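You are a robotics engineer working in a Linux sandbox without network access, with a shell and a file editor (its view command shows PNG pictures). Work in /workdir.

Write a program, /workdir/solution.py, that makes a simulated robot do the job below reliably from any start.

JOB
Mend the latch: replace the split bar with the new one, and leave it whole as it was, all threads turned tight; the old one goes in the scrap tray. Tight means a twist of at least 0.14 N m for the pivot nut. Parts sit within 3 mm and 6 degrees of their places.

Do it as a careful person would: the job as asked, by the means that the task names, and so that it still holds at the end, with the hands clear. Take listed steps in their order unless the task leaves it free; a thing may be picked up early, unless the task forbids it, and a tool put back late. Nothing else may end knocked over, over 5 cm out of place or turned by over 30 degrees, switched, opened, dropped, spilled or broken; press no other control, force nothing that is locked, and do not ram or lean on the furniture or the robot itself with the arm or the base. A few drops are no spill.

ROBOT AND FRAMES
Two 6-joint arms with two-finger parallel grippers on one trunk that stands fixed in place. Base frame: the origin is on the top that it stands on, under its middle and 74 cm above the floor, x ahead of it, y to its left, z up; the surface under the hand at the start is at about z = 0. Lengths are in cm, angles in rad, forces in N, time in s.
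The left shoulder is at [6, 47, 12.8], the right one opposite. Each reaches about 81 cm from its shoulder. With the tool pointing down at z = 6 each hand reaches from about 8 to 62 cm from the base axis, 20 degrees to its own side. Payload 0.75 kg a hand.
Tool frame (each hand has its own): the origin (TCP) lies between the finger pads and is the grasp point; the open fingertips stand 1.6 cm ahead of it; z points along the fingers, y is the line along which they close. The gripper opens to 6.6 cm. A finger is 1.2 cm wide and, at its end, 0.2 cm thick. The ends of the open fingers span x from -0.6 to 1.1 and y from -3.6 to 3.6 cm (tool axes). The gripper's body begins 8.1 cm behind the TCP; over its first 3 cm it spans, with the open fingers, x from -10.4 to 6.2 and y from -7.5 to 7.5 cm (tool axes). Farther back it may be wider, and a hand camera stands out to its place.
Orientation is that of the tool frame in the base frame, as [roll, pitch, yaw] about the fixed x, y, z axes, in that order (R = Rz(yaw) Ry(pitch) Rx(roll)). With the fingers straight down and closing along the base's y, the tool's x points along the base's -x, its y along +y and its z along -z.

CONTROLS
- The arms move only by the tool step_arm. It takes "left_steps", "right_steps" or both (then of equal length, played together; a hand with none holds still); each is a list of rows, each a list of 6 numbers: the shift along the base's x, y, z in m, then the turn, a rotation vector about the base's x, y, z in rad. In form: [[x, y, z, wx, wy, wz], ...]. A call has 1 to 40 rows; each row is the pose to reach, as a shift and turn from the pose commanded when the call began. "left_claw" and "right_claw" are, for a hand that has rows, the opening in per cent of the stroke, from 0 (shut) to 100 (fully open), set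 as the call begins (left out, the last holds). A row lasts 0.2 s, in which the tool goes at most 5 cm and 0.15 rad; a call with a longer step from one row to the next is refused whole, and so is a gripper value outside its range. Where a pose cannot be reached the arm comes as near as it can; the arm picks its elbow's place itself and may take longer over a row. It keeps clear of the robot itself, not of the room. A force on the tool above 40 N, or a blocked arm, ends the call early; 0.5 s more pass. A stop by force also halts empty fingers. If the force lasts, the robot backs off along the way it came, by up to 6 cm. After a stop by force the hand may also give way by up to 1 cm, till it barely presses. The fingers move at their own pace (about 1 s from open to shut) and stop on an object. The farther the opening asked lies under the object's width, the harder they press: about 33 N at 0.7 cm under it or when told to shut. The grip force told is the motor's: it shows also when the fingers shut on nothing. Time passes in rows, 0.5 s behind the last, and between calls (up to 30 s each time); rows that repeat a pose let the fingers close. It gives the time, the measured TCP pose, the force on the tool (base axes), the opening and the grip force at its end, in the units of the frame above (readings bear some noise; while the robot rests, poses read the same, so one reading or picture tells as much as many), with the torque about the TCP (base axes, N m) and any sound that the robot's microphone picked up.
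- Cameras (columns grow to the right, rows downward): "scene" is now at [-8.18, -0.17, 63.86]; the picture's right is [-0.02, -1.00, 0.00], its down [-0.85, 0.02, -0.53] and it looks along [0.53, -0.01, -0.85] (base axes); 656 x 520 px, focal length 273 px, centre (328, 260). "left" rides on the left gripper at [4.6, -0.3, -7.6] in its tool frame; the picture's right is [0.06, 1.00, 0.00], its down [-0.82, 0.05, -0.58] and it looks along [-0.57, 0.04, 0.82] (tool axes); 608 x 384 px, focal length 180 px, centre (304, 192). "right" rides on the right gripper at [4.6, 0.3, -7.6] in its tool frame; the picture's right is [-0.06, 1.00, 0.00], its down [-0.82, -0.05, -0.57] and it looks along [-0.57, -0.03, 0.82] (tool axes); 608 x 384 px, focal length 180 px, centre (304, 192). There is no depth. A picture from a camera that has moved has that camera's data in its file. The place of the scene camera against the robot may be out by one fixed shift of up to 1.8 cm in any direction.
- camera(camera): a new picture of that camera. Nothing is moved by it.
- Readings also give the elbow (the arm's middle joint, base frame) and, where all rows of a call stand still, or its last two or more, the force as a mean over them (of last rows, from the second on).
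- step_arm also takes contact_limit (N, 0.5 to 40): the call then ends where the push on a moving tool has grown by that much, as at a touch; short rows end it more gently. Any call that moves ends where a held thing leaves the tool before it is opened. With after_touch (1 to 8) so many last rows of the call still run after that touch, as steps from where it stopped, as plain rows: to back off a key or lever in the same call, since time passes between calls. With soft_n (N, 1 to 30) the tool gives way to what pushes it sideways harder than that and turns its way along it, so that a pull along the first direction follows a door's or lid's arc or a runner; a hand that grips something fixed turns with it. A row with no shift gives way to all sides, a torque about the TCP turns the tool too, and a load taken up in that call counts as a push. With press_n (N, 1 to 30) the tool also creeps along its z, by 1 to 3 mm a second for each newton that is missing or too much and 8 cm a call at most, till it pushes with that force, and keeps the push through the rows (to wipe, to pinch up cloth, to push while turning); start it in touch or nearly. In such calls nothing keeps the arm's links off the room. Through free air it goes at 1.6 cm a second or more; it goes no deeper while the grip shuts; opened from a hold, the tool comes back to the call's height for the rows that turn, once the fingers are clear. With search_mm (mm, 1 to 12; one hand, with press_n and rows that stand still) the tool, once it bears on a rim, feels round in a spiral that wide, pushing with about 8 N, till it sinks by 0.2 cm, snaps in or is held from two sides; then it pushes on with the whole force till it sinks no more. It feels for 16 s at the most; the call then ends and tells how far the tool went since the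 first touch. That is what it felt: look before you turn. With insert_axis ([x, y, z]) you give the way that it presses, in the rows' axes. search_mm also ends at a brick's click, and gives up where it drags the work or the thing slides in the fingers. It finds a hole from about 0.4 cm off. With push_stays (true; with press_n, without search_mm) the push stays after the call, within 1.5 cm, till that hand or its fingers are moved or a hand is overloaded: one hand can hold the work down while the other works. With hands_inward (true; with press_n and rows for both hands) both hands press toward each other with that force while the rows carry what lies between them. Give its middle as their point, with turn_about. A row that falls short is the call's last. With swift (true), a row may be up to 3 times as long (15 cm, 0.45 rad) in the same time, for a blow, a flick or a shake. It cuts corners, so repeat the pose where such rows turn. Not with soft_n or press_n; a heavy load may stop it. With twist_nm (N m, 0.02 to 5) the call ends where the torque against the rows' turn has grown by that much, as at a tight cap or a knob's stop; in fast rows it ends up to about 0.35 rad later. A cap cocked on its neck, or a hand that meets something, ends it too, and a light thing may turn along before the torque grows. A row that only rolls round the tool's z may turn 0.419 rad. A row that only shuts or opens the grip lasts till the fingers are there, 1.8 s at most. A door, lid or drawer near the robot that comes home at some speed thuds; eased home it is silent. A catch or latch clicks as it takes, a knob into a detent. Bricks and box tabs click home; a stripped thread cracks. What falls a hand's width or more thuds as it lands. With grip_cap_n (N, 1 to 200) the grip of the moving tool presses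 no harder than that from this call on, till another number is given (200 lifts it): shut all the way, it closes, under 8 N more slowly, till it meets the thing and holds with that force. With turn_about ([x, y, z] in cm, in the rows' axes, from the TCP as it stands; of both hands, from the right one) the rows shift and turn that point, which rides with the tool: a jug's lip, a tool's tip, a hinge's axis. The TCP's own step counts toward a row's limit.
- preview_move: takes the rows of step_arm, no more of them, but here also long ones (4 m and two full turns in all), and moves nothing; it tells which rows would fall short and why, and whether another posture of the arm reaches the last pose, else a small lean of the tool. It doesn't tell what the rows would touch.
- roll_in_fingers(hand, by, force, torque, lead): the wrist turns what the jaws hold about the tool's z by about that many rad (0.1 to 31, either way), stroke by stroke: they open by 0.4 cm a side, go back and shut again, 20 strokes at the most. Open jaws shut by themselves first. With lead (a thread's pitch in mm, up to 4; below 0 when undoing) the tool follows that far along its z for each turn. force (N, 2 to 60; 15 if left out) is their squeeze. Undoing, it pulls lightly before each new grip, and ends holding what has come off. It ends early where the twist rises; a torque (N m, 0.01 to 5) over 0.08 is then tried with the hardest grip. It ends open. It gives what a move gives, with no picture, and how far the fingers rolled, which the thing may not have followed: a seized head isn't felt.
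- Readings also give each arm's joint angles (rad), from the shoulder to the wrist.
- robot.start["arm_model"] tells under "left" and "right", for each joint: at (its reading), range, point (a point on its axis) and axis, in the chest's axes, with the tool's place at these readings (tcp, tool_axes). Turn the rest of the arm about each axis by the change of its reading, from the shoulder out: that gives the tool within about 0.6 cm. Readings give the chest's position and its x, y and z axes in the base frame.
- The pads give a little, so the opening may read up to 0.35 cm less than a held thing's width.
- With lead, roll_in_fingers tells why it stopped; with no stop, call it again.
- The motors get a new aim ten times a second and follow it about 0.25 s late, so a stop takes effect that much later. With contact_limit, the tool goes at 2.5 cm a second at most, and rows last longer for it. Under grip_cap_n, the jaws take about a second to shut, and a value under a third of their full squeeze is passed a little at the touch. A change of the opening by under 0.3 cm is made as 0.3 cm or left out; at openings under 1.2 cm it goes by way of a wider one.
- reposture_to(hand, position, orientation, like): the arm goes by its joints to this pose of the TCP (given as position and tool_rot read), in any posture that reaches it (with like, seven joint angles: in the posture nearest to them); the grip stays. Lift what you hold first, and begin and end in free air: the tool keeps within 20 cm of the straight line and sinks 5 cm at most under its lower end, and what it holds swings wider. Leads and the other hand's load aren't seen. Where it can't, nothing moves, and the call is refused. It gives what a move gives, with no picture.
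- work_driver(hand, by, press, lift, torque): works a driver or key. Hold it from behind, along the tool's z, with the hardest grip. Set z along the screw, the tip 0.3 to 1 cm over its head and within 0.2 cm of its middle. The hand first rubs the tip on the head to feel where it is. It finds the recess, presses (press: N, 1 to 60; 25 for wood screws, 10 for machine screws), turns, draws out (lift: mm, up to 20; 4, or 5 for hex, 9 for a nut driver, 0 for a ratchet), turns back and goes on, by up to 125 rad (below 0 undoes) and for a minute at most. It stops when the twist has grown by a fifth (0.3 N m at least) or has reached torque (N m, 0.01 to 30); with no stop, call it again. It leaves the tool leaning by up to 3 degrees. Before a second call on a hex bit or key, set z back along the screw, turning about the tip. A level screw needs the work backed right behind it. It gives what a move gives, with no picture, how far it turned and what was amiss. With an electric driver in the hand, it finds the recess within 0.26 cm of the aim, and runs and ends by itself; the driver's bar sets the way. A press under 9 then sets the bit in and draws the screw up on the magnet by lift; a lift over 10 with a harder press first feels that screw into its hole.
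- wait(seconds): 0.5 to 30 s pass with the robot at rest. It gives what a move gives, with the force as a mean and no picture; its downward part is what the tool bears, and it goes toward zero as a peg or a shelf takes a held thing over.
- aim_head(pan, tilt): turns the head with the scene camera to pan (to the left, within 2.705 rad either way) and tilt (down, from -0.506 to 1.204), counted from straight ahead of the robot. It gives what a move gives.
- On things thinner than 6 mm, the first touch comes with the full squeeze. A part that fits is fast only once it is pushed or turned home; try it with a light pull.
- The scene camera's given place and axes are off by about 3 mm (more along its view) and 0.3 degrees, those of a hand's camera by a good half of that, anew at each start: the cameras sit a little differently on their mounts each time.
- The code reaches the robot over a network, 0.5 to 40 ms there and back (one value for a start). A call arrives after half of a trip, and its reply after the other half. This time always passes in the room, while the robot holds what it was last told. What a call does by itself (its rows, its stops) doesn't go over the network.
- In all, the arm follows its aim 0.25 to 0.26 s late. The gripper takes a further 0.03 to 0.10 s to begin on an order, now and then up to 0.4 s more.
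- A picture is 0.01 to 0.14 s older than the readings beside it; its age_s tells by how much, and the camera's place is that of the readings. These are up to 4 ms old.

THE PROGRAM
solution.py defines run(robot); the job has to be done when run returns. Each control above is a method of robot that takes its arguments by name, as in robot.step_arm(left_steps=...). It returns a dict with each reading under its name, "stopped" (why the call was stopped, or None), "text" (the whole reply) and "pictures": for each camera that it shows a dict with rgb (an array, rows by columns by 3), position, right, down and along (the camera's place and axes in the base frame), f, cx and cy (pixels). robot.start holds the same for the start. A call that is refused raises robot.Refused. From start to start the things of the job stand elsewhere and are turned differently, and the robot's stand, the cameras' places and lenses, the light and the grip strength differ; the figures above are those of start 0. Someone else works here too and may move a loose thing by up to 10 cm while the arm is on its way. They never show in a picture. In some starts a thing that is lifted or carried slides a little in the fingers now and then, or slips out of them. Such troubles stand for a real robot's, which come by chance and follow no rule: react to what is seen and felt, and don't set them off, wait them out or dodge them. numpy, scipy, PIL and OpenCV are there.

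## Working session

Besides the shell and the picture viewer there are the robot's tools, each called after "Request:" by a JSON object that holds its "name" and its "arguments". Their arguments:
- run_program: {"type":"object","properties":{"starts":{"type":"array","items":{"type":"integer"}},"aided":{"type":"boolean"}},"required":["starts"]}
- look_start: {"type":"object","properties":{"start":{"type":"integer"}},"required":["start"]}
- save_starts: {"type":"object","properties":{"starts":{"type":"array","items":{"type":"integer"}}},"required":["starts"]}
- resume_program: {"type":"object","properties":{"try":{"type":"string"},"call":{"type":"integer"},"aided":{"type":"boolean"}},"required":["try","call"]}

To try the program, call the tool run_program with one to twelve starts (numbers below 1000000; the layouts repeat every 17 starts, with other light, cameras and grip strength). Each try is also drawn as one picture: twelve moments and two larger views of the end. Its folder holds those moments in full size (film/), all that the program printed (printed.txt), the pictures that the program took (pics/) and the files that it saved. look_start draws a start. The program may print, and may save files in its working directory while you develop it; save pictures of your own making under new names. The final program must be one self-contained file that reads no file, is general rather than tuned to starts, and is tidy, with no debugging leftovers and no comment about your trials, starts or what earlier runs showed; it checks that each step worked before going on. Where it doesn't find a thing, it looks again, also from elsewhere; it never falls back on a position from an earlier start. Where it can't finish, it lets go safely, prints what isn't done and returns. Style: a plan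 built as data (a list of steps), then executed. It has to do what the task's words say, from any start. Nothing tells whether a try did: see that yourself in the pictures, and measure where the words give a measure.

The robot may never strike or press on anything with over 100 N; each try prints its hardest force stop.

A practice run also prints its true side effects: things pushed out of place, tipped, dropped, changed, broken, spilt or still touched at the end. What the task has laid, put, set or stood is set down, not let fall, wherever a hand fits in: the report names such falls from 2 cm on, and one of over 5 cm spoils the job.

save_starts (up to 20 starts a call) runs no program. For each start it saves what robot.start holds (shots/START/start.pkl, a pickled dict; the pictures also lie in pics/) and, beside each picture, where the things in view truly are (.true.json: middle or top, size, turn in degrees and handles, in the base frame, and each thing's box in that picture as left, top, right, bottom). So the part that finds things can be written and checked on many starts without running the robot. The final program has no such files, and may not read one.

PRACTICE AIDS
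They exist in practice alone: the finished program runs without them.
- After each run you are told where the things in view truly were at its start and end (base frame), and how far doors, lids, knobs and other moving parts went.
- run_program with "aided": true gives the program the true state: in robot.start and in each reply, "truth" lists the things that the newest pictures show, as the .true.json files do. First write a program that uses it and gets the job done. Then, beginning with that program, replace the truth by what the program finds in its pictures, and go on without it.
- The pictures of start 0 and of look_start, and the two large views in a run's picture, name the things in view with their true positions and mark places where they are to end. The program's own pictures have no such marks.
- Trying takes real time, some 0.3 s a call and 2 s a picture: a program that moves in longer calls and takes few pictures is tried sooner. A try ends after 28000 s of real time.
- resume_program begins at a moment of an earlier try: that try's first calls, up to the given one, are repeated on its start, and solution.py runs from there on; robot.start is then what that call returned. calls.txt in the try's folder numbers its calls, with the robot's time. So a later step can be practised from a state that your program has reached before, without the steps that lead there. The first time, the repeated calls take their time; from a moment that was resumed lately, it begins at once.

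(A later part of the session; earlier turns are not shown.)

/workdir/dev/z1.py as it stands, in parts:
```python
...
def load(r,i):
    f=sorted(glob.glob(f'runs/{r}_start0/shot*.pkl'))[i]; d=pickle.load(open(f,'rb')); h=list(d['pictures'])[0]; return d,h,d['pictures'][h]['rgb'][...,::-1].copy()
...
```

```bash
cd /workdir && cat dev/e2.py dev/e3.py; cut -c1-420 runs/003_start0/printed.txt | tail -20; echo ------; cut -c1-420 runs/004_start0/printed.txt | tail -40; echo -----; cut -c1-300 runs/005_start0/printed.txt | head -90
```

```text
def run(robot):
    b = Bot(robot); L='left'
    b.goto('right', [25, -35, 25], down())
    b.goto(L, [37.3, 18.1, 10], down(), it=3)
    b.pic(L)
    b.goto(L, [37.3, 18.1, 6.2], down(), it=2, claw=70)
    b.pic(L)
    for i in range(4):
        rep = b.call(L, 'roll_in_fingers', hand=L, by=-12.0, lead=-1.25, force=25)
        b.pic(L); b.truth('pivot nut')
        if b.last['left_gripper_force'] > 3: break
    b.rel(L, [0,0,4], step=0.5)
    b.pic(L); b.truth('pivot nut')
    b.pic('scene')
def run(robot):
    b = Bot(robot); L='left'
    b.goto('right', [25, -35, 25], down())
    b.goto(L, [37.4, 17.9, 10], down(-90), it=3)
    b.pic(L)
    z=6.3
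    for i in range(9):
        b.goto(L, [37.5, 17.9, z], down(-90), it=2, claw=68)
        b.pic(L)
        b.rel(L, [0,0,0], claw=0, hold=0)
        b.rel(L, [0,0,0.05], [0,0,np.pi*0.99], wstep=0.14)
        b.pic(L); b.truth('pivot nut', 'split bar')
        p0,_=b.pose(L)
        b.rel(L, [0,0,1.2], step=0.4)
        p1,_=b.pose(L)
        b.pic(L); b.truth('pivot nut')
        if p1[2]-p0[2]>0.75 and b.last['left_wrist_force'][2]>-5: break
        b.rel(L, [0,0,-1.2], step=0.4)
        b.rel(L, [0,0,0], claw=68, hold=0)
        b.rel(L, [0,0,0], [0,0,-np.pi*0.99], wstep=0.14)
        z+=0.06
    b.rel(L, [0,0,3], step=0.5)
    b.pic(L); b.truth('pivot nut')
    b.pic('scene')
rel [ -6.74 -19.73   2.44] [ 0.016 -0.014 -0.007] {} | t 2.6 p [24.8, -34.79, 25.37] r [3.135, 0.004, 3.138] F [2.2, 3.4, 3.0] T [-0.02, -0.07, -0.09] w 6.6 g 0.1 stop None []
rel [  5.     3.84 -12.5 ] [-0.017 -0.014  0.004] {} | t 4.5 p [36.83, 18.0, 10.72] r [-3.129, 0.005, -3.141] F [0.0, -1.1, 3.1] T [0.12, 0.01, 0.05] w 6.6 g 0.1 stop None []
rel [ 0.47  0.1  -0.72] [ 0.013  0.005 -0.001] {} | t 5.4 p [36.98, 18.3, 9.54] r [3.129, -0.014, 3.14] F [-6.0, 4.0, -0.4] T [-0.08, -0.01, 0.11] w 6.6 g 0.1 stop None []
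rel [ 0.32 -0.2   0.46] [-0.013 -0.014  0.002] {} | t 6.4 p [37.32, 18.17, 9.73] r [3.138, -0.002, 3.14] F [-4.2, 3.4, -0.5] T [-0.01, 0.04, 0.08] w 6.6 g 0.0 stop None []
rel [-0.02 -0.07 -3.53] [-0.004 -0.002  0.002] {} | t 7.5 p [37.66, 17.95, 6.85] r [-3.128, 0.014, -3.14] F [-0.1, 0.2, 2.4] T [0.07, 0.07, 0.02] w 4.6 g 0.0 stop None []
rel [-0.36  0.15 -0.65] [ 0.014  0.014 -0.001] {} | t 8.4 p [37.47, 18.11, 6.06] r [3.141, -0.002, -3.141] F [-1.2, -0.1, 2.0] T [-0.06, -0.01, 0.08] w 4.6 g 0.1 stop None []
roll_in_fingers {'hand': 'left', 'by': -12.0, 'lead': -1.25, 'force': 25} | t 75.6 p [37.95, 17.63, 5.06] r [3.121, 0.025, -0.805] F [-0.2, -2.0, 3.5] T [0.11, -0.02, 0.0] w 3.59 g 22.3 stop the grip shut on nothing ['fingers rolled: -2.461', 'strokes: 3', 'stopped: the grip shut on nothing']
   TEXT: ['fingers rolled: -2.461', 'strokes: 3', 'stopped: the grip shut on nothing']
   truth [('pivot nut', [37.7, 18.0, 4.9], 37.0, 0)]
rel [0. 0. 4.] [0. 0. 0.] {} | t 78.0 p [37.46, 17.94, 6.0] r [3.117, 0.079, -0.817] F [3.3, -5.1, -25.5] T [-0.02, -0.28, -0.14] w 2.99 g 33.0 stop None []
   truth [('pivot nut', [37.7, 18.0, 4.9], 28.0, 0)]
------
rel [0. 0. 0.] [0. 0. 0.] {} | t 97.9 p [37.71, 18.15, 6.67] r [3.138, -0.002, 1.571] F [3.5, -2.7, -0.3] T [0.16, -0.01, 0.04] w 2.95 g 32.6 stop None []
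rel [0.   0.   0.05] [0.   0.   3.11] {} | t 103.2 p [37.82, 16.92, 6.86] r [3.128, 0.016, -1.627] F [5.4, -7.3, -11.3] T [-0.27, -0.44, -0.18] w 2.93 g 32.8 stop None []
   truth [('pivot nut', [37.7, 18.0, 5.3], -98.0, 0), ('split bar', [37.7, 6.0, 4.2], -90.0, 0)]
rel [0.  0.  1.2] [0. 0. 0.] {} | t 104.6 p [37.79, 16.83, 7.31] r [3.121, 0.019, -1.625] F [7.6, -9.6, -19.1] T [-0.53, -0.55, -0.14] w 2.84 g 32.5 stop None []
   truth [('pivot nut', [37.7, 18.0, 5.3], -95.0, 0)]
rel [ 0.   0.  -1.2] [0. 0. 0.] {} | t 105.9 p [37.8, 16.82, 7.3] r [3.121, 0.018, -1.623] F [11.0, -11.8, 1.8] T [0.03, 0.08, -0.18] w 2.82 g 33.6 stop None []
rel [0. 0. 0.] [0. 0. 0.] {} | t 106.8 p [37.5, 17.54, 6.86] r [3.103, 0.037, -1.606] F [3.9, -4.1, 0.4] T [0.07, 0.05, 0.04] w 4.51 g 0.0 stop None []
rel [0. 0. 0.] [ 0.    0.   -3.11] {} | t 112.2 p [37.5, 17.7, 6.6] r [3.138, 0.003, 1.573] F [4.2, -4.6, -0.7] T [0.03, 0.0, 0.04] w 4.51 g 0.1 stop None []
rel [0.   0.2  0.06] [ 0.003  0.004 -0.002] {} | t 113.1 p [37.39, 17.82, 6.63] r [-3.14, -0.002, 1.569] F [0.8, -1.5, -1.2] T [0.0, -0.1, 0.05] w 4.51 g 0.1 stop None []
rel [0.11 0.08 0.03] [-0.002 -0.002  0.002] {} | t 114.0 p [37.55, 18.0, 6.63] r [-3.14, -0.002, 1.571] F [2.4, -3.6, -0.7] T [0.02, -0.02, 0.06] w 4.51 g 0.1 stop None []
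rel [0. 0. 0.] [0. 0. 0.] {} | t 115.0 p [37.72, 17.98, 6.65] r [3.138, 0.004, 1.571] F [4.1, -4.8, -0.2] T [-0.01, -0.1, 0.06] w 3.01 g 33.1 stop None []
rel [0.   0.   0.05] [0.   0.   3.11] {} | t 120.3 p [37.82, 17.05, 6.85] r [3.126, 0.016, -1.629] F [4.7, -6.4, -12.3] T [-0.33, -0.65, -0.17] w 3.01 g 33.0 stop None []
   truth [('pivot nut', [37.7, 18.0, 5.3], 78.0, 0), ('split bar', [37.7, 6.0, 4.2], -90.0, 0)]
rel [0.  0.  1.2] [0. 0. 0.] {} | t 121.7 p [37.84, 17.42, 7.36] r [3.111, 0.03, -1.616] F [5.4, -6.6, -16.3] T [-0.37, -0.48, -0.03] w 2.99 g 33.2 stop None []
   truth [('pivot nut', [37.7, 18.0, 5.3], 77.0, 0)]
rel [ 0.   0.  -1.2] [0. 0. 0.] {} | t 123.1 p [37.84, 17.43, 7.34] r [3.114, 0.026, -1.614] F [8.7, -9.3, 1.4] T [0.03, 0.1, -0.06] w 2.99 g 33.1 stop None []
rel [0. 0. 0.] [0. 0. 0.] {} | t 124.0 p [37.71, 17.89, 7.04] r [3.105, 0.037, -1.611] F [4.0, -3.5, -0.3] T [0.01, -0.1, 0.02] w 4.49 g 0.0 stop None []
rel [0. 0. 0.] [ 0.    0.   -3.11] {} | t 129.3 p [37.58, 18.0, 6.7] r [3.136, 0.002, 1.569] F [5.7, -6.0, -0.8] T [0.07, 0.02, 0.06] w 4.49 g 0.0 stop None []
rel [-0.08 -0.1   0.02] [0.002 0.006 0.002] {} | t 130.3 p [37.39, 18.15, 6.73] r [-3.138, -0.005, 1.569] F [-0.7, 0.7, -2.0] T [-0.09, -0.05, 0.02] w 4.49 g 0.1 stop None []
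rel [ 0.11 -0.25 -0.01] [-0.005 -0.004  0.002] {} | t 131.2 p [37.58, 18.02, 6.97] r [3.14, 0.0, 1.574] F [-3.5, 3.4, -2.1] T [-0.03, -0.07, -0.08] w 4.49 g 0.2 stop None []
rel [0. 0. 0.] [0. 0. 0.] {} | t 132.4 p [37.74, 18.01, 7.01] r [3.14, 0.005, 1.581] F [-4.0, 5.6, -0.9] T [-0.12, -0.29, 0.05] w 2.99 g 32.2 stop None []
rel [0.   0.   0.05] [0.   0.   3.11] {} | t 137.7 p [37.81, 17.02, 7.19] r [3.126, 0.023, -1.617] F [2.0, -4.3, -8.1] T [-0.12, -0.29, -0.16] w 2.93 g 32.6 stop None []
   truth [('pivot nut', [37.7, 18.0, 5.4], -124.0, 0), ('split bar', [37.7, 6.0, 4.2], -90.0, 0)]
rel [0.  0.  1.2] [0. 0. 0.] {} | t 139.1 p [37.81, 17.02, 7.21] r [3.121, 0.028, -1.616] F [4.7, -6.1, -23.1] T [-0.49, -0.66, -0.18] w 2.93 g 33.2 stop None []
   truth [('pivot nut', [37.7, 18.0, 5.4], -124.0, 0)]
rel [ 0.   0.  -1.2] [0. 0. 0.] {} | t 140.4 p [37.82, 17.01, 7.2] r [3.119, 0.028, -1.614] F [7.4, -8.7, -5.2] T [0.01, -0.11, -0.16] w 2.93 g 32.8 stop None []
rel [0. 0. 0.] [0. 0. 0.] {} | t 141.3 p [37.63, 17.44, 7.23] r [3.103, 0.044, -1.607] F [1.9, -2.6, -0.3] T [-0.03, 0.03, -0.07] w 4.51 g 0.1 stop None []
rel [0. 0. 0.] [ 0.    0.   -3.11] {} | t 146.7 p [37.63, 17.63, 6.79] r [3.14, 0.0, 1.575] F [3.6, -3.4, -0.8] T [0.08, 0.02, 0.08] w 4.51 g 0.0 stop None []
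rel [-0.13  0.27 -0.01] [-0.     0.002 -0.004] {} | t 147.6 p [37.6, 17.8, 6.79] r [-3.138, 0.004, 1.573] F [5.6, -5.4, -0.5] T [0.09, 0.02, 0.05] w 4.51 g 0.1 stop None []
rel [-0.1   0.1  -0.01] [ 0.004 -0.004 -0.002] {} | t 148.5 p [37.49, 18.0, 6.83] r [-3.14, 0.0, 1.571] F [5.3, -5.7, -1.4] T [0.04, 0.14, 0.01] w 4.51 g 0.1 stop None []
rel [0. 0. 0.] [0. 0. 0.] {} | t 149.5 p [37.76, 18.13, 6.83] r [3.136, 0.0, 1.571] F [6.5, -4.3, -0.7] T [0.02, -0.07, 0.03] w 2.99 g 32.9 stop None []
rel [0.   0.   0.05] [0.   0.   3.11] {} | t 154.8 p [37.75, 16.83, 7.05] r [3.133, 0.006, -1.632] F [7.7, -10.5, -15.0] T [-0.45, -0.58, -0.2] w 2.86 g 32.7 stop None []
   truth [('pivot nut', [37.7, 18.0, 5.5], 50.0, 0), ('split bar', [37.7, 6.0, 4.2], -90.0, 0)]
rel [0.  0.  1.2] [0. 0. 0.] {} | t 156.2 p [37.78, 16.82, 7.28] r [3.124, 0.014, -1.63] F [10.4, -11.5, -24.8] T [-0.61, -0.7, -0.24] w 2.84 g 33.0 stop None []
   truth [('pivot nut', [37.7, 18.0, 5.5], 52.0, 0)]
rel [ 0.   0.  -1.2] [0. 0. 0.] {} | t 157.5 p [37.78, 16.82, 7.26] r [3.122, 0.012, -1.629] F [15.1, -15.6, -4.1] T [0.0, -0.02, -0.15] w 2.84 g 32.6 stop None []
rel [0. 0. 0.] [0. 0. 0.] {} | t 158.5 p [37.51, 17.85, 7.01] r [3.095, 0.035, -1.611] F [4.1, -4.7, -0.4] T [-0.04, -0.02, -0.05] w 4.44 g 0.0 stop None []
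rel [0. 0. 0.] [ 0.    0.   -3.11] {} | t 163.8 p [37.34, 17.95, 6.9] r [3.14, 0.002, 1.569] F [4.9, -5.8, -1.4] T [0.08, 0.01, 0.05] w 4.44 g 0.1 stop None []
rel [0. 0. 3.] [0. 0. 0.] {} | t 165.7 p [37.24, 18.16, 9.36] r [-3.135, -0.007, 1.569] F [0.3, 0.7, -3.8] T [-0.04, -0.08, 0.07] w 4.44 g 0.1 stop None []
   truth [('pivot nut', [37.7, 18.0, 5.5], 53.0, 0)]
-----
rel [ 0.51 -0.83 -2.57] [-0.007 -0.007  0.002] {} | t 166.9 p [38.18, 17.32, 8.26] r [3.117, 0.023, 1.567] F [1.2, -0.5, 2.2] T [0.1, 0.05, -0.01] w 4.44 g 0.0 stop None []
rel [-0.43  0.03 -1.46] [0.023 0.025 0.004] {} | t 167.8 p [37.7, 17.46, 6.76] r [-3.14, -0.002, 1.58] F [1.5, -0.8, 2.6] T [0.0, 0.12, -0.03] w 4.44 g 0.1 stop None []
rel [0. 0. 0.] [0. 0. 0.] {} | t 168.9 p [37.79, 17.42, 6.72] r [3.138, -0.002, 1.578] F [1.7, -0.7, 5.1] T [0.01, 0.06, 0.1] w 3.08 g 33.0 stop None []
rel [0.   0.   0.05] [0.   0.   3.11] {} | t 172.0 p [37.79, 17.71, 6.62] r [3.133, 0.021, -1.602] F [-4.2, 7.2, 3.5] T [-0.06, -0.47, -0.08] w 3.1 g 33.9 stop None []
rel [0.  0.  0.9] [0. 0. 0.] {} | t 173.3 p [37.79, 17.71, 6.64] r [3.128, 0.023, -1.6] F [0.0, 2.0, -11.8] T [-0.2, -0.42, -0.06] w 3.1 g 32.7 stop None []
   truth [('pivot nut', [37.7, 18.0, 5.5], -128.0, 0)]
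rel [ 0.   0.  -0.9] [0. 0. 0.] {} | t 174.3 p [37.8, 17.71, 6.63] r [3.128, 0.023, -1.6] F [0.3, 1.6, 2.6] T [0.08, -0.1, -0.07] w 3.08 g 32.7 stop None []
rel [0. 0. 0.] [0. 0. 0.] {} | t 175.2 p [37.73, 17.62, 6.62] r [3.124, 0.019, -1.599] F [-0.3, 0.2, 0.8] T [0.11, 0.04, -0.04] w 4.49 g 0.0 stop None []
rel [0. 0. 0.] [ 0.    0.   -3.11] {} | t 177.5 p [37.73, 17.41, 6.34] r [-3.133, -0.012, 1.585] F [4.2, -2.6, 0.5] T [0.08, -0.02, 0.03] w 4.49 g 0.2 stop None []
rel [ 0.02 -0.06  0.52] [-0.012 -0.009 -0.014] {} | t 178.5 p [37.72, 17.33, 6.46] r [-3.135, -0.007, 1.568] F [6.0, -5.6, -1.2] T [0.04, 0.07, 0.05] w 4.49 g 0.1 stop None []
rel [0.03 0.02 0.4 ] [-0.007 -0.007  0.003] {} | t 179.4 p [37.74, 17.32, 6.76] r [-3.141, -0.002, 1.565] F [5.5, -4.5, -1.6] T [-0.04, -0.09, 0.06] w 4.49 g 0.0 stop None []
rel [0. 0. 0.] [0. 0. 0.] {} | t 180.5 p [37.79, 17.33, 6.78] r [3.136, 0.002, 1.566] F [6.9, -6.4, -0.7] T [0.08, 0.21, -0.04] w 3.08 g 32.7 stop None []
rel [0.   0.   0.05] [0.   0.   3.11] {} | t 183.4 p [37.85, 17.69, 7.01] r [3.115, 0.044, -1.618] F [-1.4, 5.0, -6.8] T [-0.1, -0.36, -0.1] w 3.08 g 33.5 stop None []
rel [0.  0.  0.9] [0. 0. 0.] {} | t 184.8 p [37.85, 17.7, 7.06] r [3.11, 0.049, -1.614] F [1.7, 0.9, -15.8] T [-0.19, -0.6, -0.09] w 3.08 g 33.0 stop None []
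   truth [('pivot nut', [37.7, 18.0, 5.6], 47.0, 0)]
rel [ 0.   0.  -0.9] [0. 0. 0.] {} | t 185.8 p [37.86, 17.69, 7.05] r [3.11, 0.049, -1.614] F [3.5, -0.8, -1.8] T [0.14, -0.12, -0.08] w 3.08 g 33.2 stop None []
rel [0. 0. 0.] [0. 0. 0.] {} | t 186.7 p [37.66, 17.55, 7.06] r [3.1, 0.042, -1.609] F [-0.4, 0.3, -1.1] T [-0.03, -0.11, -0.05] w 4.47 g 0.0 stop None []
rel [0. 0. 0.] [ 0.    0.   -3.11] {} | t 189.0 p [37.54, 17.12, 6.81] r [-3.14, 0.0, 1.558] F [4.6, -4.2, -1.0] T [0.05, -0.08, 0.06] w 4.47 g 0.2 stop None []
rel [0.21 0.23 0.11] [-0.    -0.002  0.013] {} | t 189.9 p [37.69, 17.32, 6.87] r [3.14, 0.004, 1.564] F [5.3, -4.5, -1.0] T [0.05, 0.01, -0.05] w 4.47 g 0.0 stop None []
rel [0.06 0.03 0.05] [0.004 0.002 0.007] {} | t 190.9 p [37.67, 17.55, 6.89] r [-3.138, 0.0, 1.571] F [1.1, -1.0, -1.5] T [-0.05, -0.11, -0.07] w 4.47 g 0.1 stop None []
rel [0. 0. 0.] [0. 0. 0.] {} | t 191.8 p [37.77, 17.58, 6.92] r [3.141, -0.002, 1.576] F [1.9, -1.9, 0.7] T [0.01, 0.0, -0.09] w 3.08 g 32.7 stop None []
rel [0.   0.   0.05] [0.   0.   3.11] {} | t 194.7 p [37.86, 17.5, 7.13] r [3.112, 0.038, -1.604] F [-4.2, 3.2, -6.7] T [-0.11, -0.52, -0.14] w 3.08 g 32.7 stop None []
rel [0.  0.  0.9] [0. 0. 0.] {} | t 196.1 p [37.86, 17.58, 7.23] r [3.106, 0.044, -1.602] F [-0.2, 0.7, -18.0] T [-0.2, -0.67, -0.07] w 3.06 g 32.9 stop None []
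   truth [('pivot nut', [37.7, 18.0, 5.6], -135.0, 0)]
rel [ 0.   0.  -0.9] [0. 0. 0.] {} | t 197.0 p [37.86, 17.58, 7.22] r [3.106, 0.044, -1.602] F [3.5, -2.6, -2.4] T [0.18, -0.26, -0.04] w 3.06 g 33.5 stop None []
rel [0. 0. 0.] [0. 0. 0.] {} | t 198.0 p [37.84, 17.46, 7.21] r [3.105, 0.039, -1.599] F [4.8, -4.2, 0.3] T [0.08, 0.02, 0.0] w 4.47 g 0.1 stop None []
rel [0. 0. 0.] [ 0.    0.   -3.11] {} | t 200.3 p [37.78, 17.41, 6.96] r [3.141, -0.002, 1.578] F [6.0, -6.1, 0.2] T [0.04, -0.03, 0.06] w 4.47 g 0.1 stop None []
rel [-0.03 -0.06  0.02] [-0.002  0.001 -0.007] {} | t 201.2 p [37.77, 17.42, 6.96] r [3.141, -0.002, 1.578] F [4.5, -4.0, -0.9] T [0.01, -0.05, 0.01] w 4.47 g 0.1 stop None []
rel [-0.02 -0.07  0.02] [-0.002  0.001 -0.007] {} | t 202.2 p [37.66, 17.37, 6.97] r [-3.136, 0.001, 1.571] F [3.8, -3.6, -2.0] T [-0.01, -0.11, 0.05] w 4.47 g 0.1 stop None []
rel [0. 0. 0.] [0. 0. 0.] {} | t 203.3 p [37.8, 17.44, 6.96] r [-3.141, 0.0, 1.569] F [6.3, -5.7, -0.6] T [0.16, 0.0, 0.05] w 3.08 g 33.4 stop None []
rel [0.   0.   0.05] [0.   0.   3.11] {} | t 206.2 p [37.57, 17.59, 7.68] r [3.103, 0.038, -1.616] F [-5.4, 3.6, -1.3] T [0.01, -0.04, -0.11] w 3.08 g 32.7 stop None []
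rel [0.  0.  0.9] [0. 0. 0.] {} | t 207.5 p [37.53, 17.62, 8.09] r [3.096, 0.046, -1.611] F [-3.6, 2.9, -3.2] T [-0.02, -0.11, -0.1] w 3.08 g 33.3 stop None []
   truth [('pivot nut', [37.3, 17.9, 6.8], 43.0, 8)]
rel [ 0.   0.  -0.9] [0. 0. 0.] {} | t 208.5 p [37.87, 17.31, 7.98] r [3.112, 0.031, -1.611] F [0.5, -0.2, 1.4] T [0.09, 0.05, -0.08] w 3.08 g 33.4 stop None []
rel [0. 0. 0.] [0. 0. 0.] {} | t 209.4 p [37.88, 17.3, 7.96] r [3.114, 0.03, -1.609] F [1.4, -0.6, 2.3] T [0.03, 0.08, -0.05] w 4.47 g 0.1 stop None []
rel [0. 0. 0.] [ 0.    0.   -3.11] {} | t 211.8 p [37.8, 17.2, 7.13] r [-3.142, 0.004, 1.567] F [4.8, -4.5, -1.3] T [0.02, -0.05, 0.06] w 4.47 g 0.0 stop None []
rel [-0.05  0.15 -0.09] [0.004 0.    0.004] {} | t 212.7 p [37.74, 17.28, 6.97] r [-3.142, 0.004, 1.567] F [5.5, -6.2, 0.1] T [0.09, 0.03, 0.07] w 4.47 g 0.0 stop None []
rel [0.01 0.07 0.07] [0.004 0.    0.004] {} | t 213.6 p [37.64, 17.5, 6.97] r [-3.136, -0.007, 1.567] F [2.9, -3.7, -0.4] T [-0.13, 0.01, -0.09] w 4.47 g 0.0 stop None []
rel [0. 0. 0.] [0. 0. 0.] {} | t 214.8 p [37.77, 17.54, 7.01] r [-3.14, -0.007, 1.572] F [4.2, -3.6, 0.3] T [-0.13, -0.03, -0.04] w 2.97 g 33.3 stop None []
rel [0.   0.   0.05] [0.   0.   3.11] {} | t 217.7 p [37.85, 17.62, 7.44] r [3.115, 0.031, -1.612] F [-2.6, 2.9, -5.9] T [-0.15, -0.36, -0.08] w 2.97 g 32.9 stop None []
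rel [0.  0.  0.9] [0. 0. 0.] {} | t 219.0 p [37.83, 17.65, 7.51] r [3.112, 0.033, -1.607] F [0.9, -0.1, -16.5] T [-0.21, -0.46, -0.1] w 2.97 g 32.7 stop None []
   truth [('pivot nut', [37.7, 18.0, 5.4], -164.0, 0)]
rel [ 0.   0.  -0.9] [0. 0. 0.] {} | t 220.0 p [37.84, 17.65, 7.49] r [3.112, 0.031, -1.606] F [4.3, -4.6, -1.7] T [0.19, -0.06, -0.04] w 2.97 g 33.0 stop None []
rel [0. 0. 0.] [0. 0. 0.] {} | t 221.1 p [37.72, 17.63, 7.49] r [3.105, 0.032, -1.604] F [1.7, -1.5, -0.7] T [-0.04, -0.06, -0.05] w 4.49 g 0.1 stop None []
rel [0. 0. 0.] [ 0.    0.   -3.11] {} | t 223.4 p [37.84, 17.57, 7.13] r [-3.14, -0.01, 1.581] F [5.6, -6.2, -1.9] T [-0.08, -0.07, 0.11] w 4.49 g 0.1 stop None []
rel [-0.09 -0.22 -0.03] [-0.01  -0.002 -0.01 ] {} | t 224.4 p [37.8, 17.43, 7.11] r [3.14, 0.002, 1.566] F [6.0, -5.3, -0.7] T [0.12, 0.04, 0.04] w 4.49 g 0.1 stop None []
rel [-0.05 -0.08 -0.01] [0.002 0.002 0.005] {} | t 225.3 p [37.71, 17.51, 7.09] r [-3.14, 0.0, 1.572] F [1.3, -1.0, -1.1] T [-0.04, -0.03, -0.05] w 4.49 g 0.2 stop None []
rel [0. 0. 0.] [0. 0. 0.] {} | t 226.4 p [37.79, 17.51, 7.08] r [3.14, 0.004, 1.574] F [4.5, -4.6, 0.2] T [0.08, -0.31, 0.01] w 2.99 g 32.8 stop None []
rel [0.   0.   0.05] [0.   0.   3.11] {} | t 229.4 p [37.83, 17.6, 7.29] r [3.117, 0.038, -1.616] F [-1.0, 3.7, -7.2] T [-0.22, -0.4, -0.12] w 2.99 g 33.1 stop None []
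rel [0.  0.  0.9] [0. 0. 0.] {} | t 230.7 p [37.84, 17.6, 7.31] r [3.11, 0.046, -1.613] F [0.1, 0.8, -17.6] T [-0.18, -0.5, -0.17] w 2.99 g 33.0 stop None []
   truth [('pivot nut', [37.7, 18.0, 5.5], 15.0, 0)]
rel [ 0.   0.  -0.9] [0. 0. 0.] {} | t 231.7 p [37.84, 17.6, 7.3] r [3.11, 0.046, -1.613] F [-2.1, 2.2, -5.5] T [-0.01, -0.27, -0.11] w 2.99 g 32.8 stop None []
rel [0. 0. 0.] [0. 0. 0.] {} | t 232.6 p [37.68, 17.6, 7.51] r [3.1, 0.047, -1.608] F [-3.9, 3.8, -1.5] T [-0.03, -0.06, -0.1] w 4.49 g 0.1 stop None []
rel [0. 0. 0.] [ 0.    0.   -3.11] {} | t 234.9 p [37.53, 17.09, 7.13] r [-3.14, 0.002, 1.567] F [6.2, -5.9, -0.2] T [0.05, -0.03, 0.01] w 4.49 g 0.1 stop None []
rel [0.22 0.26 0.03] [ 0.002 -0.002  0.004] {} | t 235.9 p [37.74, 17.33, 7.13] r [-3.14, 0.002, 1.567] F [3.5, -4.9, -0.9] T [0.04, -0.04, 0.05] w 4.49 g 0.1 stop None []
rel [0.01 0.02 0.03] [ 0.002 -0.002  0.004] {} | t 236.8 p [37.8, 17.38, 7.1] r [-3.142, -0.001, 1.567] F [3.8, -3.8, -2.2] T [-0.1, -0.03, -0.03] w 4.49 g 0.1 stop None []
rel [0. 0. 0.] [0. 0. 0.] {} | t 237.9 p [37.81, 17.41, 7.13] r [3.138, -0.005, 1.571] F [3.2, -5.5, -0.2] T [0.1, -0.3, -0.1] w 2.99 g 33.1 stop None []
rel [0.   0.   0.05] [0.   0.   3.11] {} | t 240.8 p [37.85, 17.72, 7.36] r [3.105, 0.038, -1.609] F [-3.5, 4.2, -6.4] T [-0.14, -0.51, -0.12] w 2.99 g 32.8 stop None []
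rel [0.  0.  0.9] [0. 0. 0.] {} | t 242.2 p [37.88, 17.75, 7.47] r [3.096, 0.045, -1.604] F [-2.9, 3.9, -16.5] T [-0.2, -0.36, -0.08] w 2.99 g 33.0 stop None []
   truth [('pivot nut', [37.7, 18.0, 5.6], -164.0, 0)]
rel [ 0.   0.  -0.9] [0. 0. 0.] {} | t 243.2 p [37.89, 17.75, 7.46] r [3.096, 0.045, -1.604] F [0.4, -0.2, -0.9] T [0.15, -0.03, -0.08] w 2.99 g 32.7 stop None []
rel [0. 0. 0.] [0. 0. 0.] {} | t 244.1 p [38.01, 17.59, 7.44] r [3.103, 0.038, -1.6] F [4.7, -4.5, -0.7] T [0.15, 0.05, -0.05] w 4.49 g 0.0 stop None []
rel [0. 0. 0.] [ 0.    0.   -3.11] {} | t 246.4 p [37.79, 17.37, 7.2] r [3.14, -0.004, 1.574] F [4.9, -6.9, -1.6] T [0.03, -0.07, 0.05] w 4.49 g 0.0 stop None []
rel [-0.04 -0.02  0.02] [-0.004  0.002 -0.003] {} | t 247.3 p [37.78, 17.39, 7.23] r [3.14, -0.004, 1.574] F [4.3, -4.8, -1.4] T [-0.01, -0.1, 0.05] w 4.49 g 0.1 stop None []
rel [-0.03 -0.04 -0.01] [-0.004  0.002 -0.003] {} | t 248.3 p [37.75, 17.37, 7.24] r [-3.138, 0.002, 1.573] F [4.9, -5.0, -0.6] T [0.07, -0.01, 0.02] w 4.49 g 0.0 stop None []
rel [0. 0. 0.] [0. 0. 0.] {} | t 249.2 p [37.78, 17.4, 7.24] r [3.14, 0.007, 1.569] F [4.4, -6.5, 0.0] T [0.16, -0.28, 0.11] w 2.99 g 33.5 stop None []
rel [0.   0.   0.05] [0.   0.   3.11] {} | t 252.1 p [37.86, 17.74, 7.43] r [3.108, 0.047, -1.611] F [-3.5, 4.0, -6.9] T [-0.12, -0.51, -0.13] w 2.99 g 33.2 stop None []
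rel [0.  0.  0.9] [0. 0. 0.] {} | t 253.5 p [37.87, 17.75, 7.47] r [3.102, 0.053, -1.609] F [-1.1, 1.8, -19.4] T [-0.21, -0.54, -0.1] w 2.99 g 33.2 stop None []
   truth [('pivot nut', [37.7, 18.0, 5.6], 16.0, 0)]
rel [ 0.   0.  -0.9] [0. 0. 0.] {} | t 254.4 p [37.88, 17.74, 7.46] r [3.102, 0.053, -1.609] F [1.3, -0.5, -2.9] T [0.16, -0.09, -0.08] w 2.99 g 33.3 stop None []
rel [0. 0. 0.] [0. 0. 0.] {} | t 255.3 p [37.8, 17.64, 7.45] r [3.099, 0.047, -1.604] F [1.9, -1.5, -0.2] T [0.09, 0.03, -0.09] w 4.51 g 0.0 stop None []
rel [0. 0. 0.] [ 0.    0.   -3.11] {} | t 257.7 p [37.7, 17.39, 7.35] r [-3.14, 0.003, 1.567] F [3.7, -3.4, -1.1] T [-0.03, -0.13, 0.06] w 4.51 g 0.0 stop None []
rel [ 0.05 -0.04 -0.07] [ 0.003 -0.002  0.004] {} | t 258.6 p [37.74, 17.5, 7.36] r [-3.138, 0.003, 1.569] F [0.8, -2.1, -1.1] T [-0.03, -0.08, 0.04] w 4.51 g 0.0 stop None []
rel [ 0.01 -0.15 -0.08] [ 0.003 -0.004  0.002] {} | t 259.5 p [37.8, 17.56, 7.37] r [-3.141, 0.0, 1.574] F [1.4, 0.2, -1.6] T [-0.04, 0.04, -0.04] w 4.51 g 0.0 stop None []
rel [0. 0. 0.] [0. 0. 0.] {} | t 260.5 p [37.79, 17.58, 7.38] r [-3.141, -0.002, 1.574] F [1.9, -1.7, 0.3] T [-0.04, 0.12, -0.04] w 2.99 g 33.6 stop None []
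rel [0.   0.   0.05] [0.   0.   3.11] {} | t 263.4 p [37.55, 17.25, 7.79] r [3.098, 0.038, -1.611] F [-3.3, 4.3, -1.7] T [0.05, 0.0, -0.05] w 2.97 g 33.1 stop None []
rel [0.  0.  0.9] [0. 0. 0.] {} | t 264.7 p [37.5, 17.42, 8.03] r [3.089, 0.046, -1.609] F [-1.0, 1.1, -1.6] T [-0.04, -0.07, -0.05] w 2.97 g 33.1 stop None []
   truth [('pivot nut', [37.3, 17.9, 6.3], -166.0, 7)]
rel [ 0.   0.  -0.9] [0. 0. 0.] {} | t 265.7 p [37.78, 17.15, 8.01] r [3.103, 0.033, -1.607] F [1.4, -1.5, 1.4] T [0.04, 0.05, -0.06] w 2.97 g 33.1 stop None []
rel [0. 0. 0.] [0. 0. 0.] {} | t 266.6 p [37.9, 17.13, 7.99] r [3.109, 0.033, -1.604] F [1.7, -1.3, 1.2] T [0.01, 0.15, -0.08] w 4.49 g 0.0 stop None []
rel [0. 0. 0.] [ 0.    0.   -3.11] {} | t 269.0 p [37.75, 17.09, 7.17] r [3.136, -0.002, 1.574] F [3.0, -4.2, -1.4] T [-0.02, -0.12, 0.04] w 4.49 g 0.0 stop None []
rel [0.   0.26 0.17] [-0.002  0.006 -0.003] {} | t 269.9 p [37.87, 17.35, 7.35] r [3.138, 0.003, 1.573] F [6.5, -6.5, -1.5] T [0.0, -0.09, 0.05] w 4.49 g 0.0 stop None []
rel [-0.12  0.   -0.01] [ 0.003  0.004 -0.002] {} | t 270.8 p [37.73, 17.5, 7.37] r [-3.138, -0.002, 1.572] F [4.0, -4.1, -1.3] T [-0.06, -0.06, 0.04] w 4.49 g 0.0 stop None []
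rel [0. 0. 0.] [0. 0. 0.] {} | t 272.1 p [37.64, 17.41, 7.36] r [-3.133, 0.003, 1.569] F [3.3, -3.7, -1.7] T [0.03, -0.08, 0.03] w 0.0 g 17.1 stop None []
rel [0.   0.   0.05] [0.   0.   3.11] {} | t 275.1 p [37.49, 17.61, 7.86] r [3.108, 0.035, -1.616] F [-4.1, 2.4, -0.1] T [0.02, -0.04, -0.04] w 0.0 g 16.8 stop None []
rel [0.  0.  0.9] [0. 0. 0.] {} | t 276.4 p [37.48, 17.66, 8.32] r [3.101, 0.04, -1.614] F [-2.0, 2.7, -2.7] T [-0.02, -0.08, -0.1] w 0.0 g 17.0 stop None []
   truth [('pivot nut', [32.7, 17.9, 4.0], -27.0, 126)]
rel [ 0.   0.  -0.9] [0. 0. 0.] {} | t 277.4 p [37.66, 17.47, 8.1] r [3.114, 0.03, -1.613] F [2.8, -3.1, 2.2] T [0.08, 0.05, -0.06] w 0.0 g 16.9 stop None []
rel [0. 0. 0.] [0. 0. 0.] {} | t 278.7 p [37.67, 17.59, 8.1] r [3.113, 0.035, -1.608] F [0.3, -0.2, -0.4] T [0.01, 0.09, -0.05] w 4.51 g 0.1 stop None []
rel [0. 0. 0.] [ 0.    0.   -3.11] {} | t 281.0 p [37.6, 17.46, 7.35] r [-3.136, -0.003, 1.574] F [2.6, -3.8, -1.7] T [-0.05, -0.06, 0.06] w 4.51 g 0.1 stop None []
```

```bash
cd /workdir && ls shots/0 shots/0/pics; python3 - <<'E'
import json,glob
for s in range(17):
    t=json.load(open(glob.glob(f'shots/{s}/pics/*scene*.true.json')[0]))
    t=t if isinstance(t,list) else t.get('things',t)
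    d={x['name']:x for x in t}
    if s==0: 
        for x in t: print({k:v for k,v in x.items() if k!='box'})
    f=lambda n: (d[n].get('centre') or d[n].get('top'), d[n]['yaw']) if n in d else None
    print(s, 'nut',f('pivot nut'),'new',f('new bar'),'tray',f('scrap tray'),'leaf',f('latch leaflet'), d.get('latch leaflet',{}).get('size'))
E
```

```text
shots/0:
pics
start.pkl

shots/0/pics:
000_left.json
000_left.png
000_left.true.json
000_right.json
000_right.png
000_right.true.json
000_scene.json
000_scene.png
000_scene.true.json
{'name': 'new bar', 'centre': [30.8, -11.5, 2.0], 'size': [27.0, 2.8, 4.0], 'yaw': -176.0, 'tilt': 0, 'foot_top_z': [0.0, 4.0]}
{'name': 'latch staple', 'centre': [38.3, 2.0, 3.6], 'size': [2.4, 8.4, 2.7], 'yaw': -90.0, 'tilt': 0, 'foot_top_z': [2.2, 4.9]}
{'name': 'latch keeper', 'centre': [35.0, -6.6, 3.6], 'size': [2.4, 6.3, 2.7], 'yaw': -90.0, 'tilt': 0, 'foot_top_z': [2.2, 4.9]}
{'name': 'pivot nut', 'centre': [37.7, 18.0, 4.9], 'size': [3.6, 3.6, 2.5], 'yaw': -90.0, 'tilt': 0, 'foot_top_z': [3.7, 6.2]}
{'name': 'split bar', 'centre': [37.7, 6.0, 4.2], 'size': [27.0, 2.8, 4.0], 'yaw': -90.0, 'tilt': 0, 'foot_top_z': [2.2, 6.2]}
{'name': 'latch scrap', 'top': [36.7, -22.0, 0.4], 'size': [9.4, 29.4], 'yaw': -90.0}
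{'name': 'scrap tray', 'centre': [36.7, -22.0, 1.5], 'size': [10.0, 30.0, 3.0], 'yaw': -90.0, 'tilt': 0, 'foot_top_z': [0.0, 3.0]}
{'name': 'latch leaflet', 'centre': [59.8, 11.9, 13.3], 'size': [42.0, 19.3, 26.5], 'yaw': -89.0, 'tilt': 0, 'foot_top_z': [0.0, 26.5]}
{'name': 'front shoe', 'centre': [24.4, 47.1, 2.5], 'size': [5.8, 8.1, 3.3], 'yaw': -90.0, 'tilt': 0, 'foot_top_z': [0.8, 4.1]}
{'name': 'shoe spring', 'centre': [26.3, 52.9, 1.4], 'size': [1.4, 1.4, 1.7], 'yaw': -90.0, 'tilt': 0, 'foot_top_z': [0.6, 2.3]}
{'name': 'shoe spring', 'centre': [22.5, 52.9, 1.4], 'size': [1.4, 1.4, 1.7], 'yaw': -90.0, 'tilt': 0, 'foot_top_z': [0.6, 2.3]}
0 nut ([37.7, 18.0, 4.9], -90.0) new ([30.8, -11.5, 2.0], -176.0) tray ([36.7, -22.0, 1.5], -90.0) leaf ([59.8, 11.9, 13.3], -89.0) [42.0, 19.3, 26.5]
1 nut ([37.7, 18.0, 4.9], -90.0) new ([14.8, 13.3, 2.0], 68.0) tray ([36.7, -22.0, 1.5], -90.0) leaf ([58.7, 12.2, 13.3], -90.0) [42.0, 19.3, 26.5]
2 nut ([37.7, 18.0, 4.9], -90.0) new ([24.6, 13.2, 2.0], 88.0) tray ([36.7, -22.0, 1.5], -90.0) leaf ([57.9, 17.4, 13.3], -92.0) [42.0, 19.3, 26.5]
3 nut ([37.7, -2.0, 4.9], -90.0) new ([16.0, -16.4, 2.0], 48.0) tray ([36.7, -42.0, 1.5], -90.0) leaf None None
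4 nut ([37.7, 18.0, 4.9], -90.0) new ([16.2, 6.2, 2.0], -85.0) tray ([36.7, -22.0, 1.5], -90.0) leaf ([57.7, 20.0, 13.3], -86.0) [42.0, 19.3, 26.5]
5 nut ([37.7, 18.0, 4.9], -90.0) new ([17.2, -0.2, 2.0], -75.0) tray ([36.7, -22.0, 1.5], -90.0) leaf ([58.0, 7.2, 13.3], -85.0) [42.0, 19.3, 26.5]
6 nut ([37.7, -2.0, 4.9], -90.0) new ([12.5, -20.9, 2.0], -33.0) tray ([36.7, -42.0, 1.5], -90.0) leaf None None
7 nut ([37.7, 18.0, 4.9], -90.0) new ([21.7, 11.0, 2.0], 92.0) tray ([36.7, -22.0, 1.5], -90.0) leaf ([59.0, 11.0, 13.3], -89.0) [42.0, 19.3, 26.5]
8 nut ([37.7, 3.0, 4.9], -90.0) new ([19.8, -2.2, 2.0], -67.0) tray ([36.7, -37.0, 1.5], -90.0) leaf None None
9 nut ([37.7, 18.0, 4.9], -90.0) new ([22.4, -12.0, 2.0], -2.0) tray ([36.7, -22.0, 1.5], -90.0) leaf ([59.1, 13.0, 13.3], -92.0) [42.0, 19.3, 26.5]
10 nut ([37.7, 3.0, 4.9], -90.0) new ([16.6, -9.9, 2.0], -56.0) tray ([36.7, -37.0, 1.5], -90.0) leaf ([61.8, -8.7, 13.3], -91.0) [42.0, 19.3, 26.5]
11 nut ([37.7, 18.0, 4.9], -90.0) new ([34.3, 25.3, 2.0], 1.0) tray ([35.2, -15.7, 1.5], 93.0) leaf ([62.5, 6.9, 13.3], -87.0) [42.0, 19.3, 26.5]
12 nut ([37.7, 8.0, 4.9], -90.0) new ([15.4, 3.5, 2.0], -57.0) tray ([36.7, -32.0, 1.5], -90.0) leaf ([56.9, 0.9, 13.3], -88.0) [42.0, 19.3, 26.5]
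13 nut ([37.7, 18.0, 4.9], -90.0) new ([18.4, 14.3, 2.0], 51.0) tray ([36.7, -22.0, 1.5], -90.0) leaf ([58.6, 8.1, 13.3], -82.0) [42.0, 19.3, 26.5]
14 nut ([37.7, 18.0, 4.9], -90.0) new ([20.4, 3.8, 2.0], 69.0) tray ([36.7, -22.0, 1.5], -90.0) leaf ([59.1, 6.7, 13.3], -94.0) [42.0, 19.3, 26.5]
15 nut ([37.7, 18.0, 4.9], -90.0) new ([18.9, 12.7, 2.0], -54.0) tray ([36.7, -22.0, 1.5], -90.0) leaf ([57.0, 14.6, 13.3], -89.0) [42.0, 19.3, 26.5]
16 nut ([37.7, -2.0, 4.9], -90.0) new ([17.4, -6.2, 2.0], 128.0) tray ([36.7, -42.0, 1.5], -90.0) leaf ([59.8, -11.0, 13.3], -98.0) [42.0, 19.3, 26.5]
```

```bash
cd /workdir && python3 dev/mont.py 2>/dev/null; cat dev/mont.py; python3 - <<'E'
import cv2,numpy as np
a=[cv2.imread(f'runs/009_start1/fit_0{n}.jpg') for n in (15,17)]
a=[cv2.resize(x[150:560,250:700],None,fx=1.6,fy=1.6) for x in a]
cv2.imwrite('v/a.png',np.hstack(a))
E
```

```text
import sys, glob, cv2, numpy as np
def mont(files, out, cols=2, sc=1.5, flip=False, crop=None):
    ims=[]
    for f in files:
        im=cv2.imread(f) if isinstance(f,str) else f
        if crop: im=im[crop[1]:crop[3],crop[0]:crop[2]]
        if flip: im=im[::-1,::-1]
        im=cv2.resize(np.ascontiguousarray(im),None,fx=sc,fy=sc,interpolation=cv2.INTER_CUBIC)
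        if isinstance(f,str): cv2.putText(im,f.split('/')[-1],(5,18),0,0.6,(0,255,255),1)
        ims.append(im)
    H=max(i.shape[0] for i in ims); W=max(i.shape[1] for i in ims)
    ims=[np.pad(i,((0,H-i.shape[0]),(0,W-i.shape[1]),(0,0))) for i in ims]
    while len(ims)%cols: ims.append(ims[0]*0)
    cv2.imwrite(out,np.vstack([np.hstack(ims[i:i+cols]) for i in range(0,len(ims),cols)]))
```

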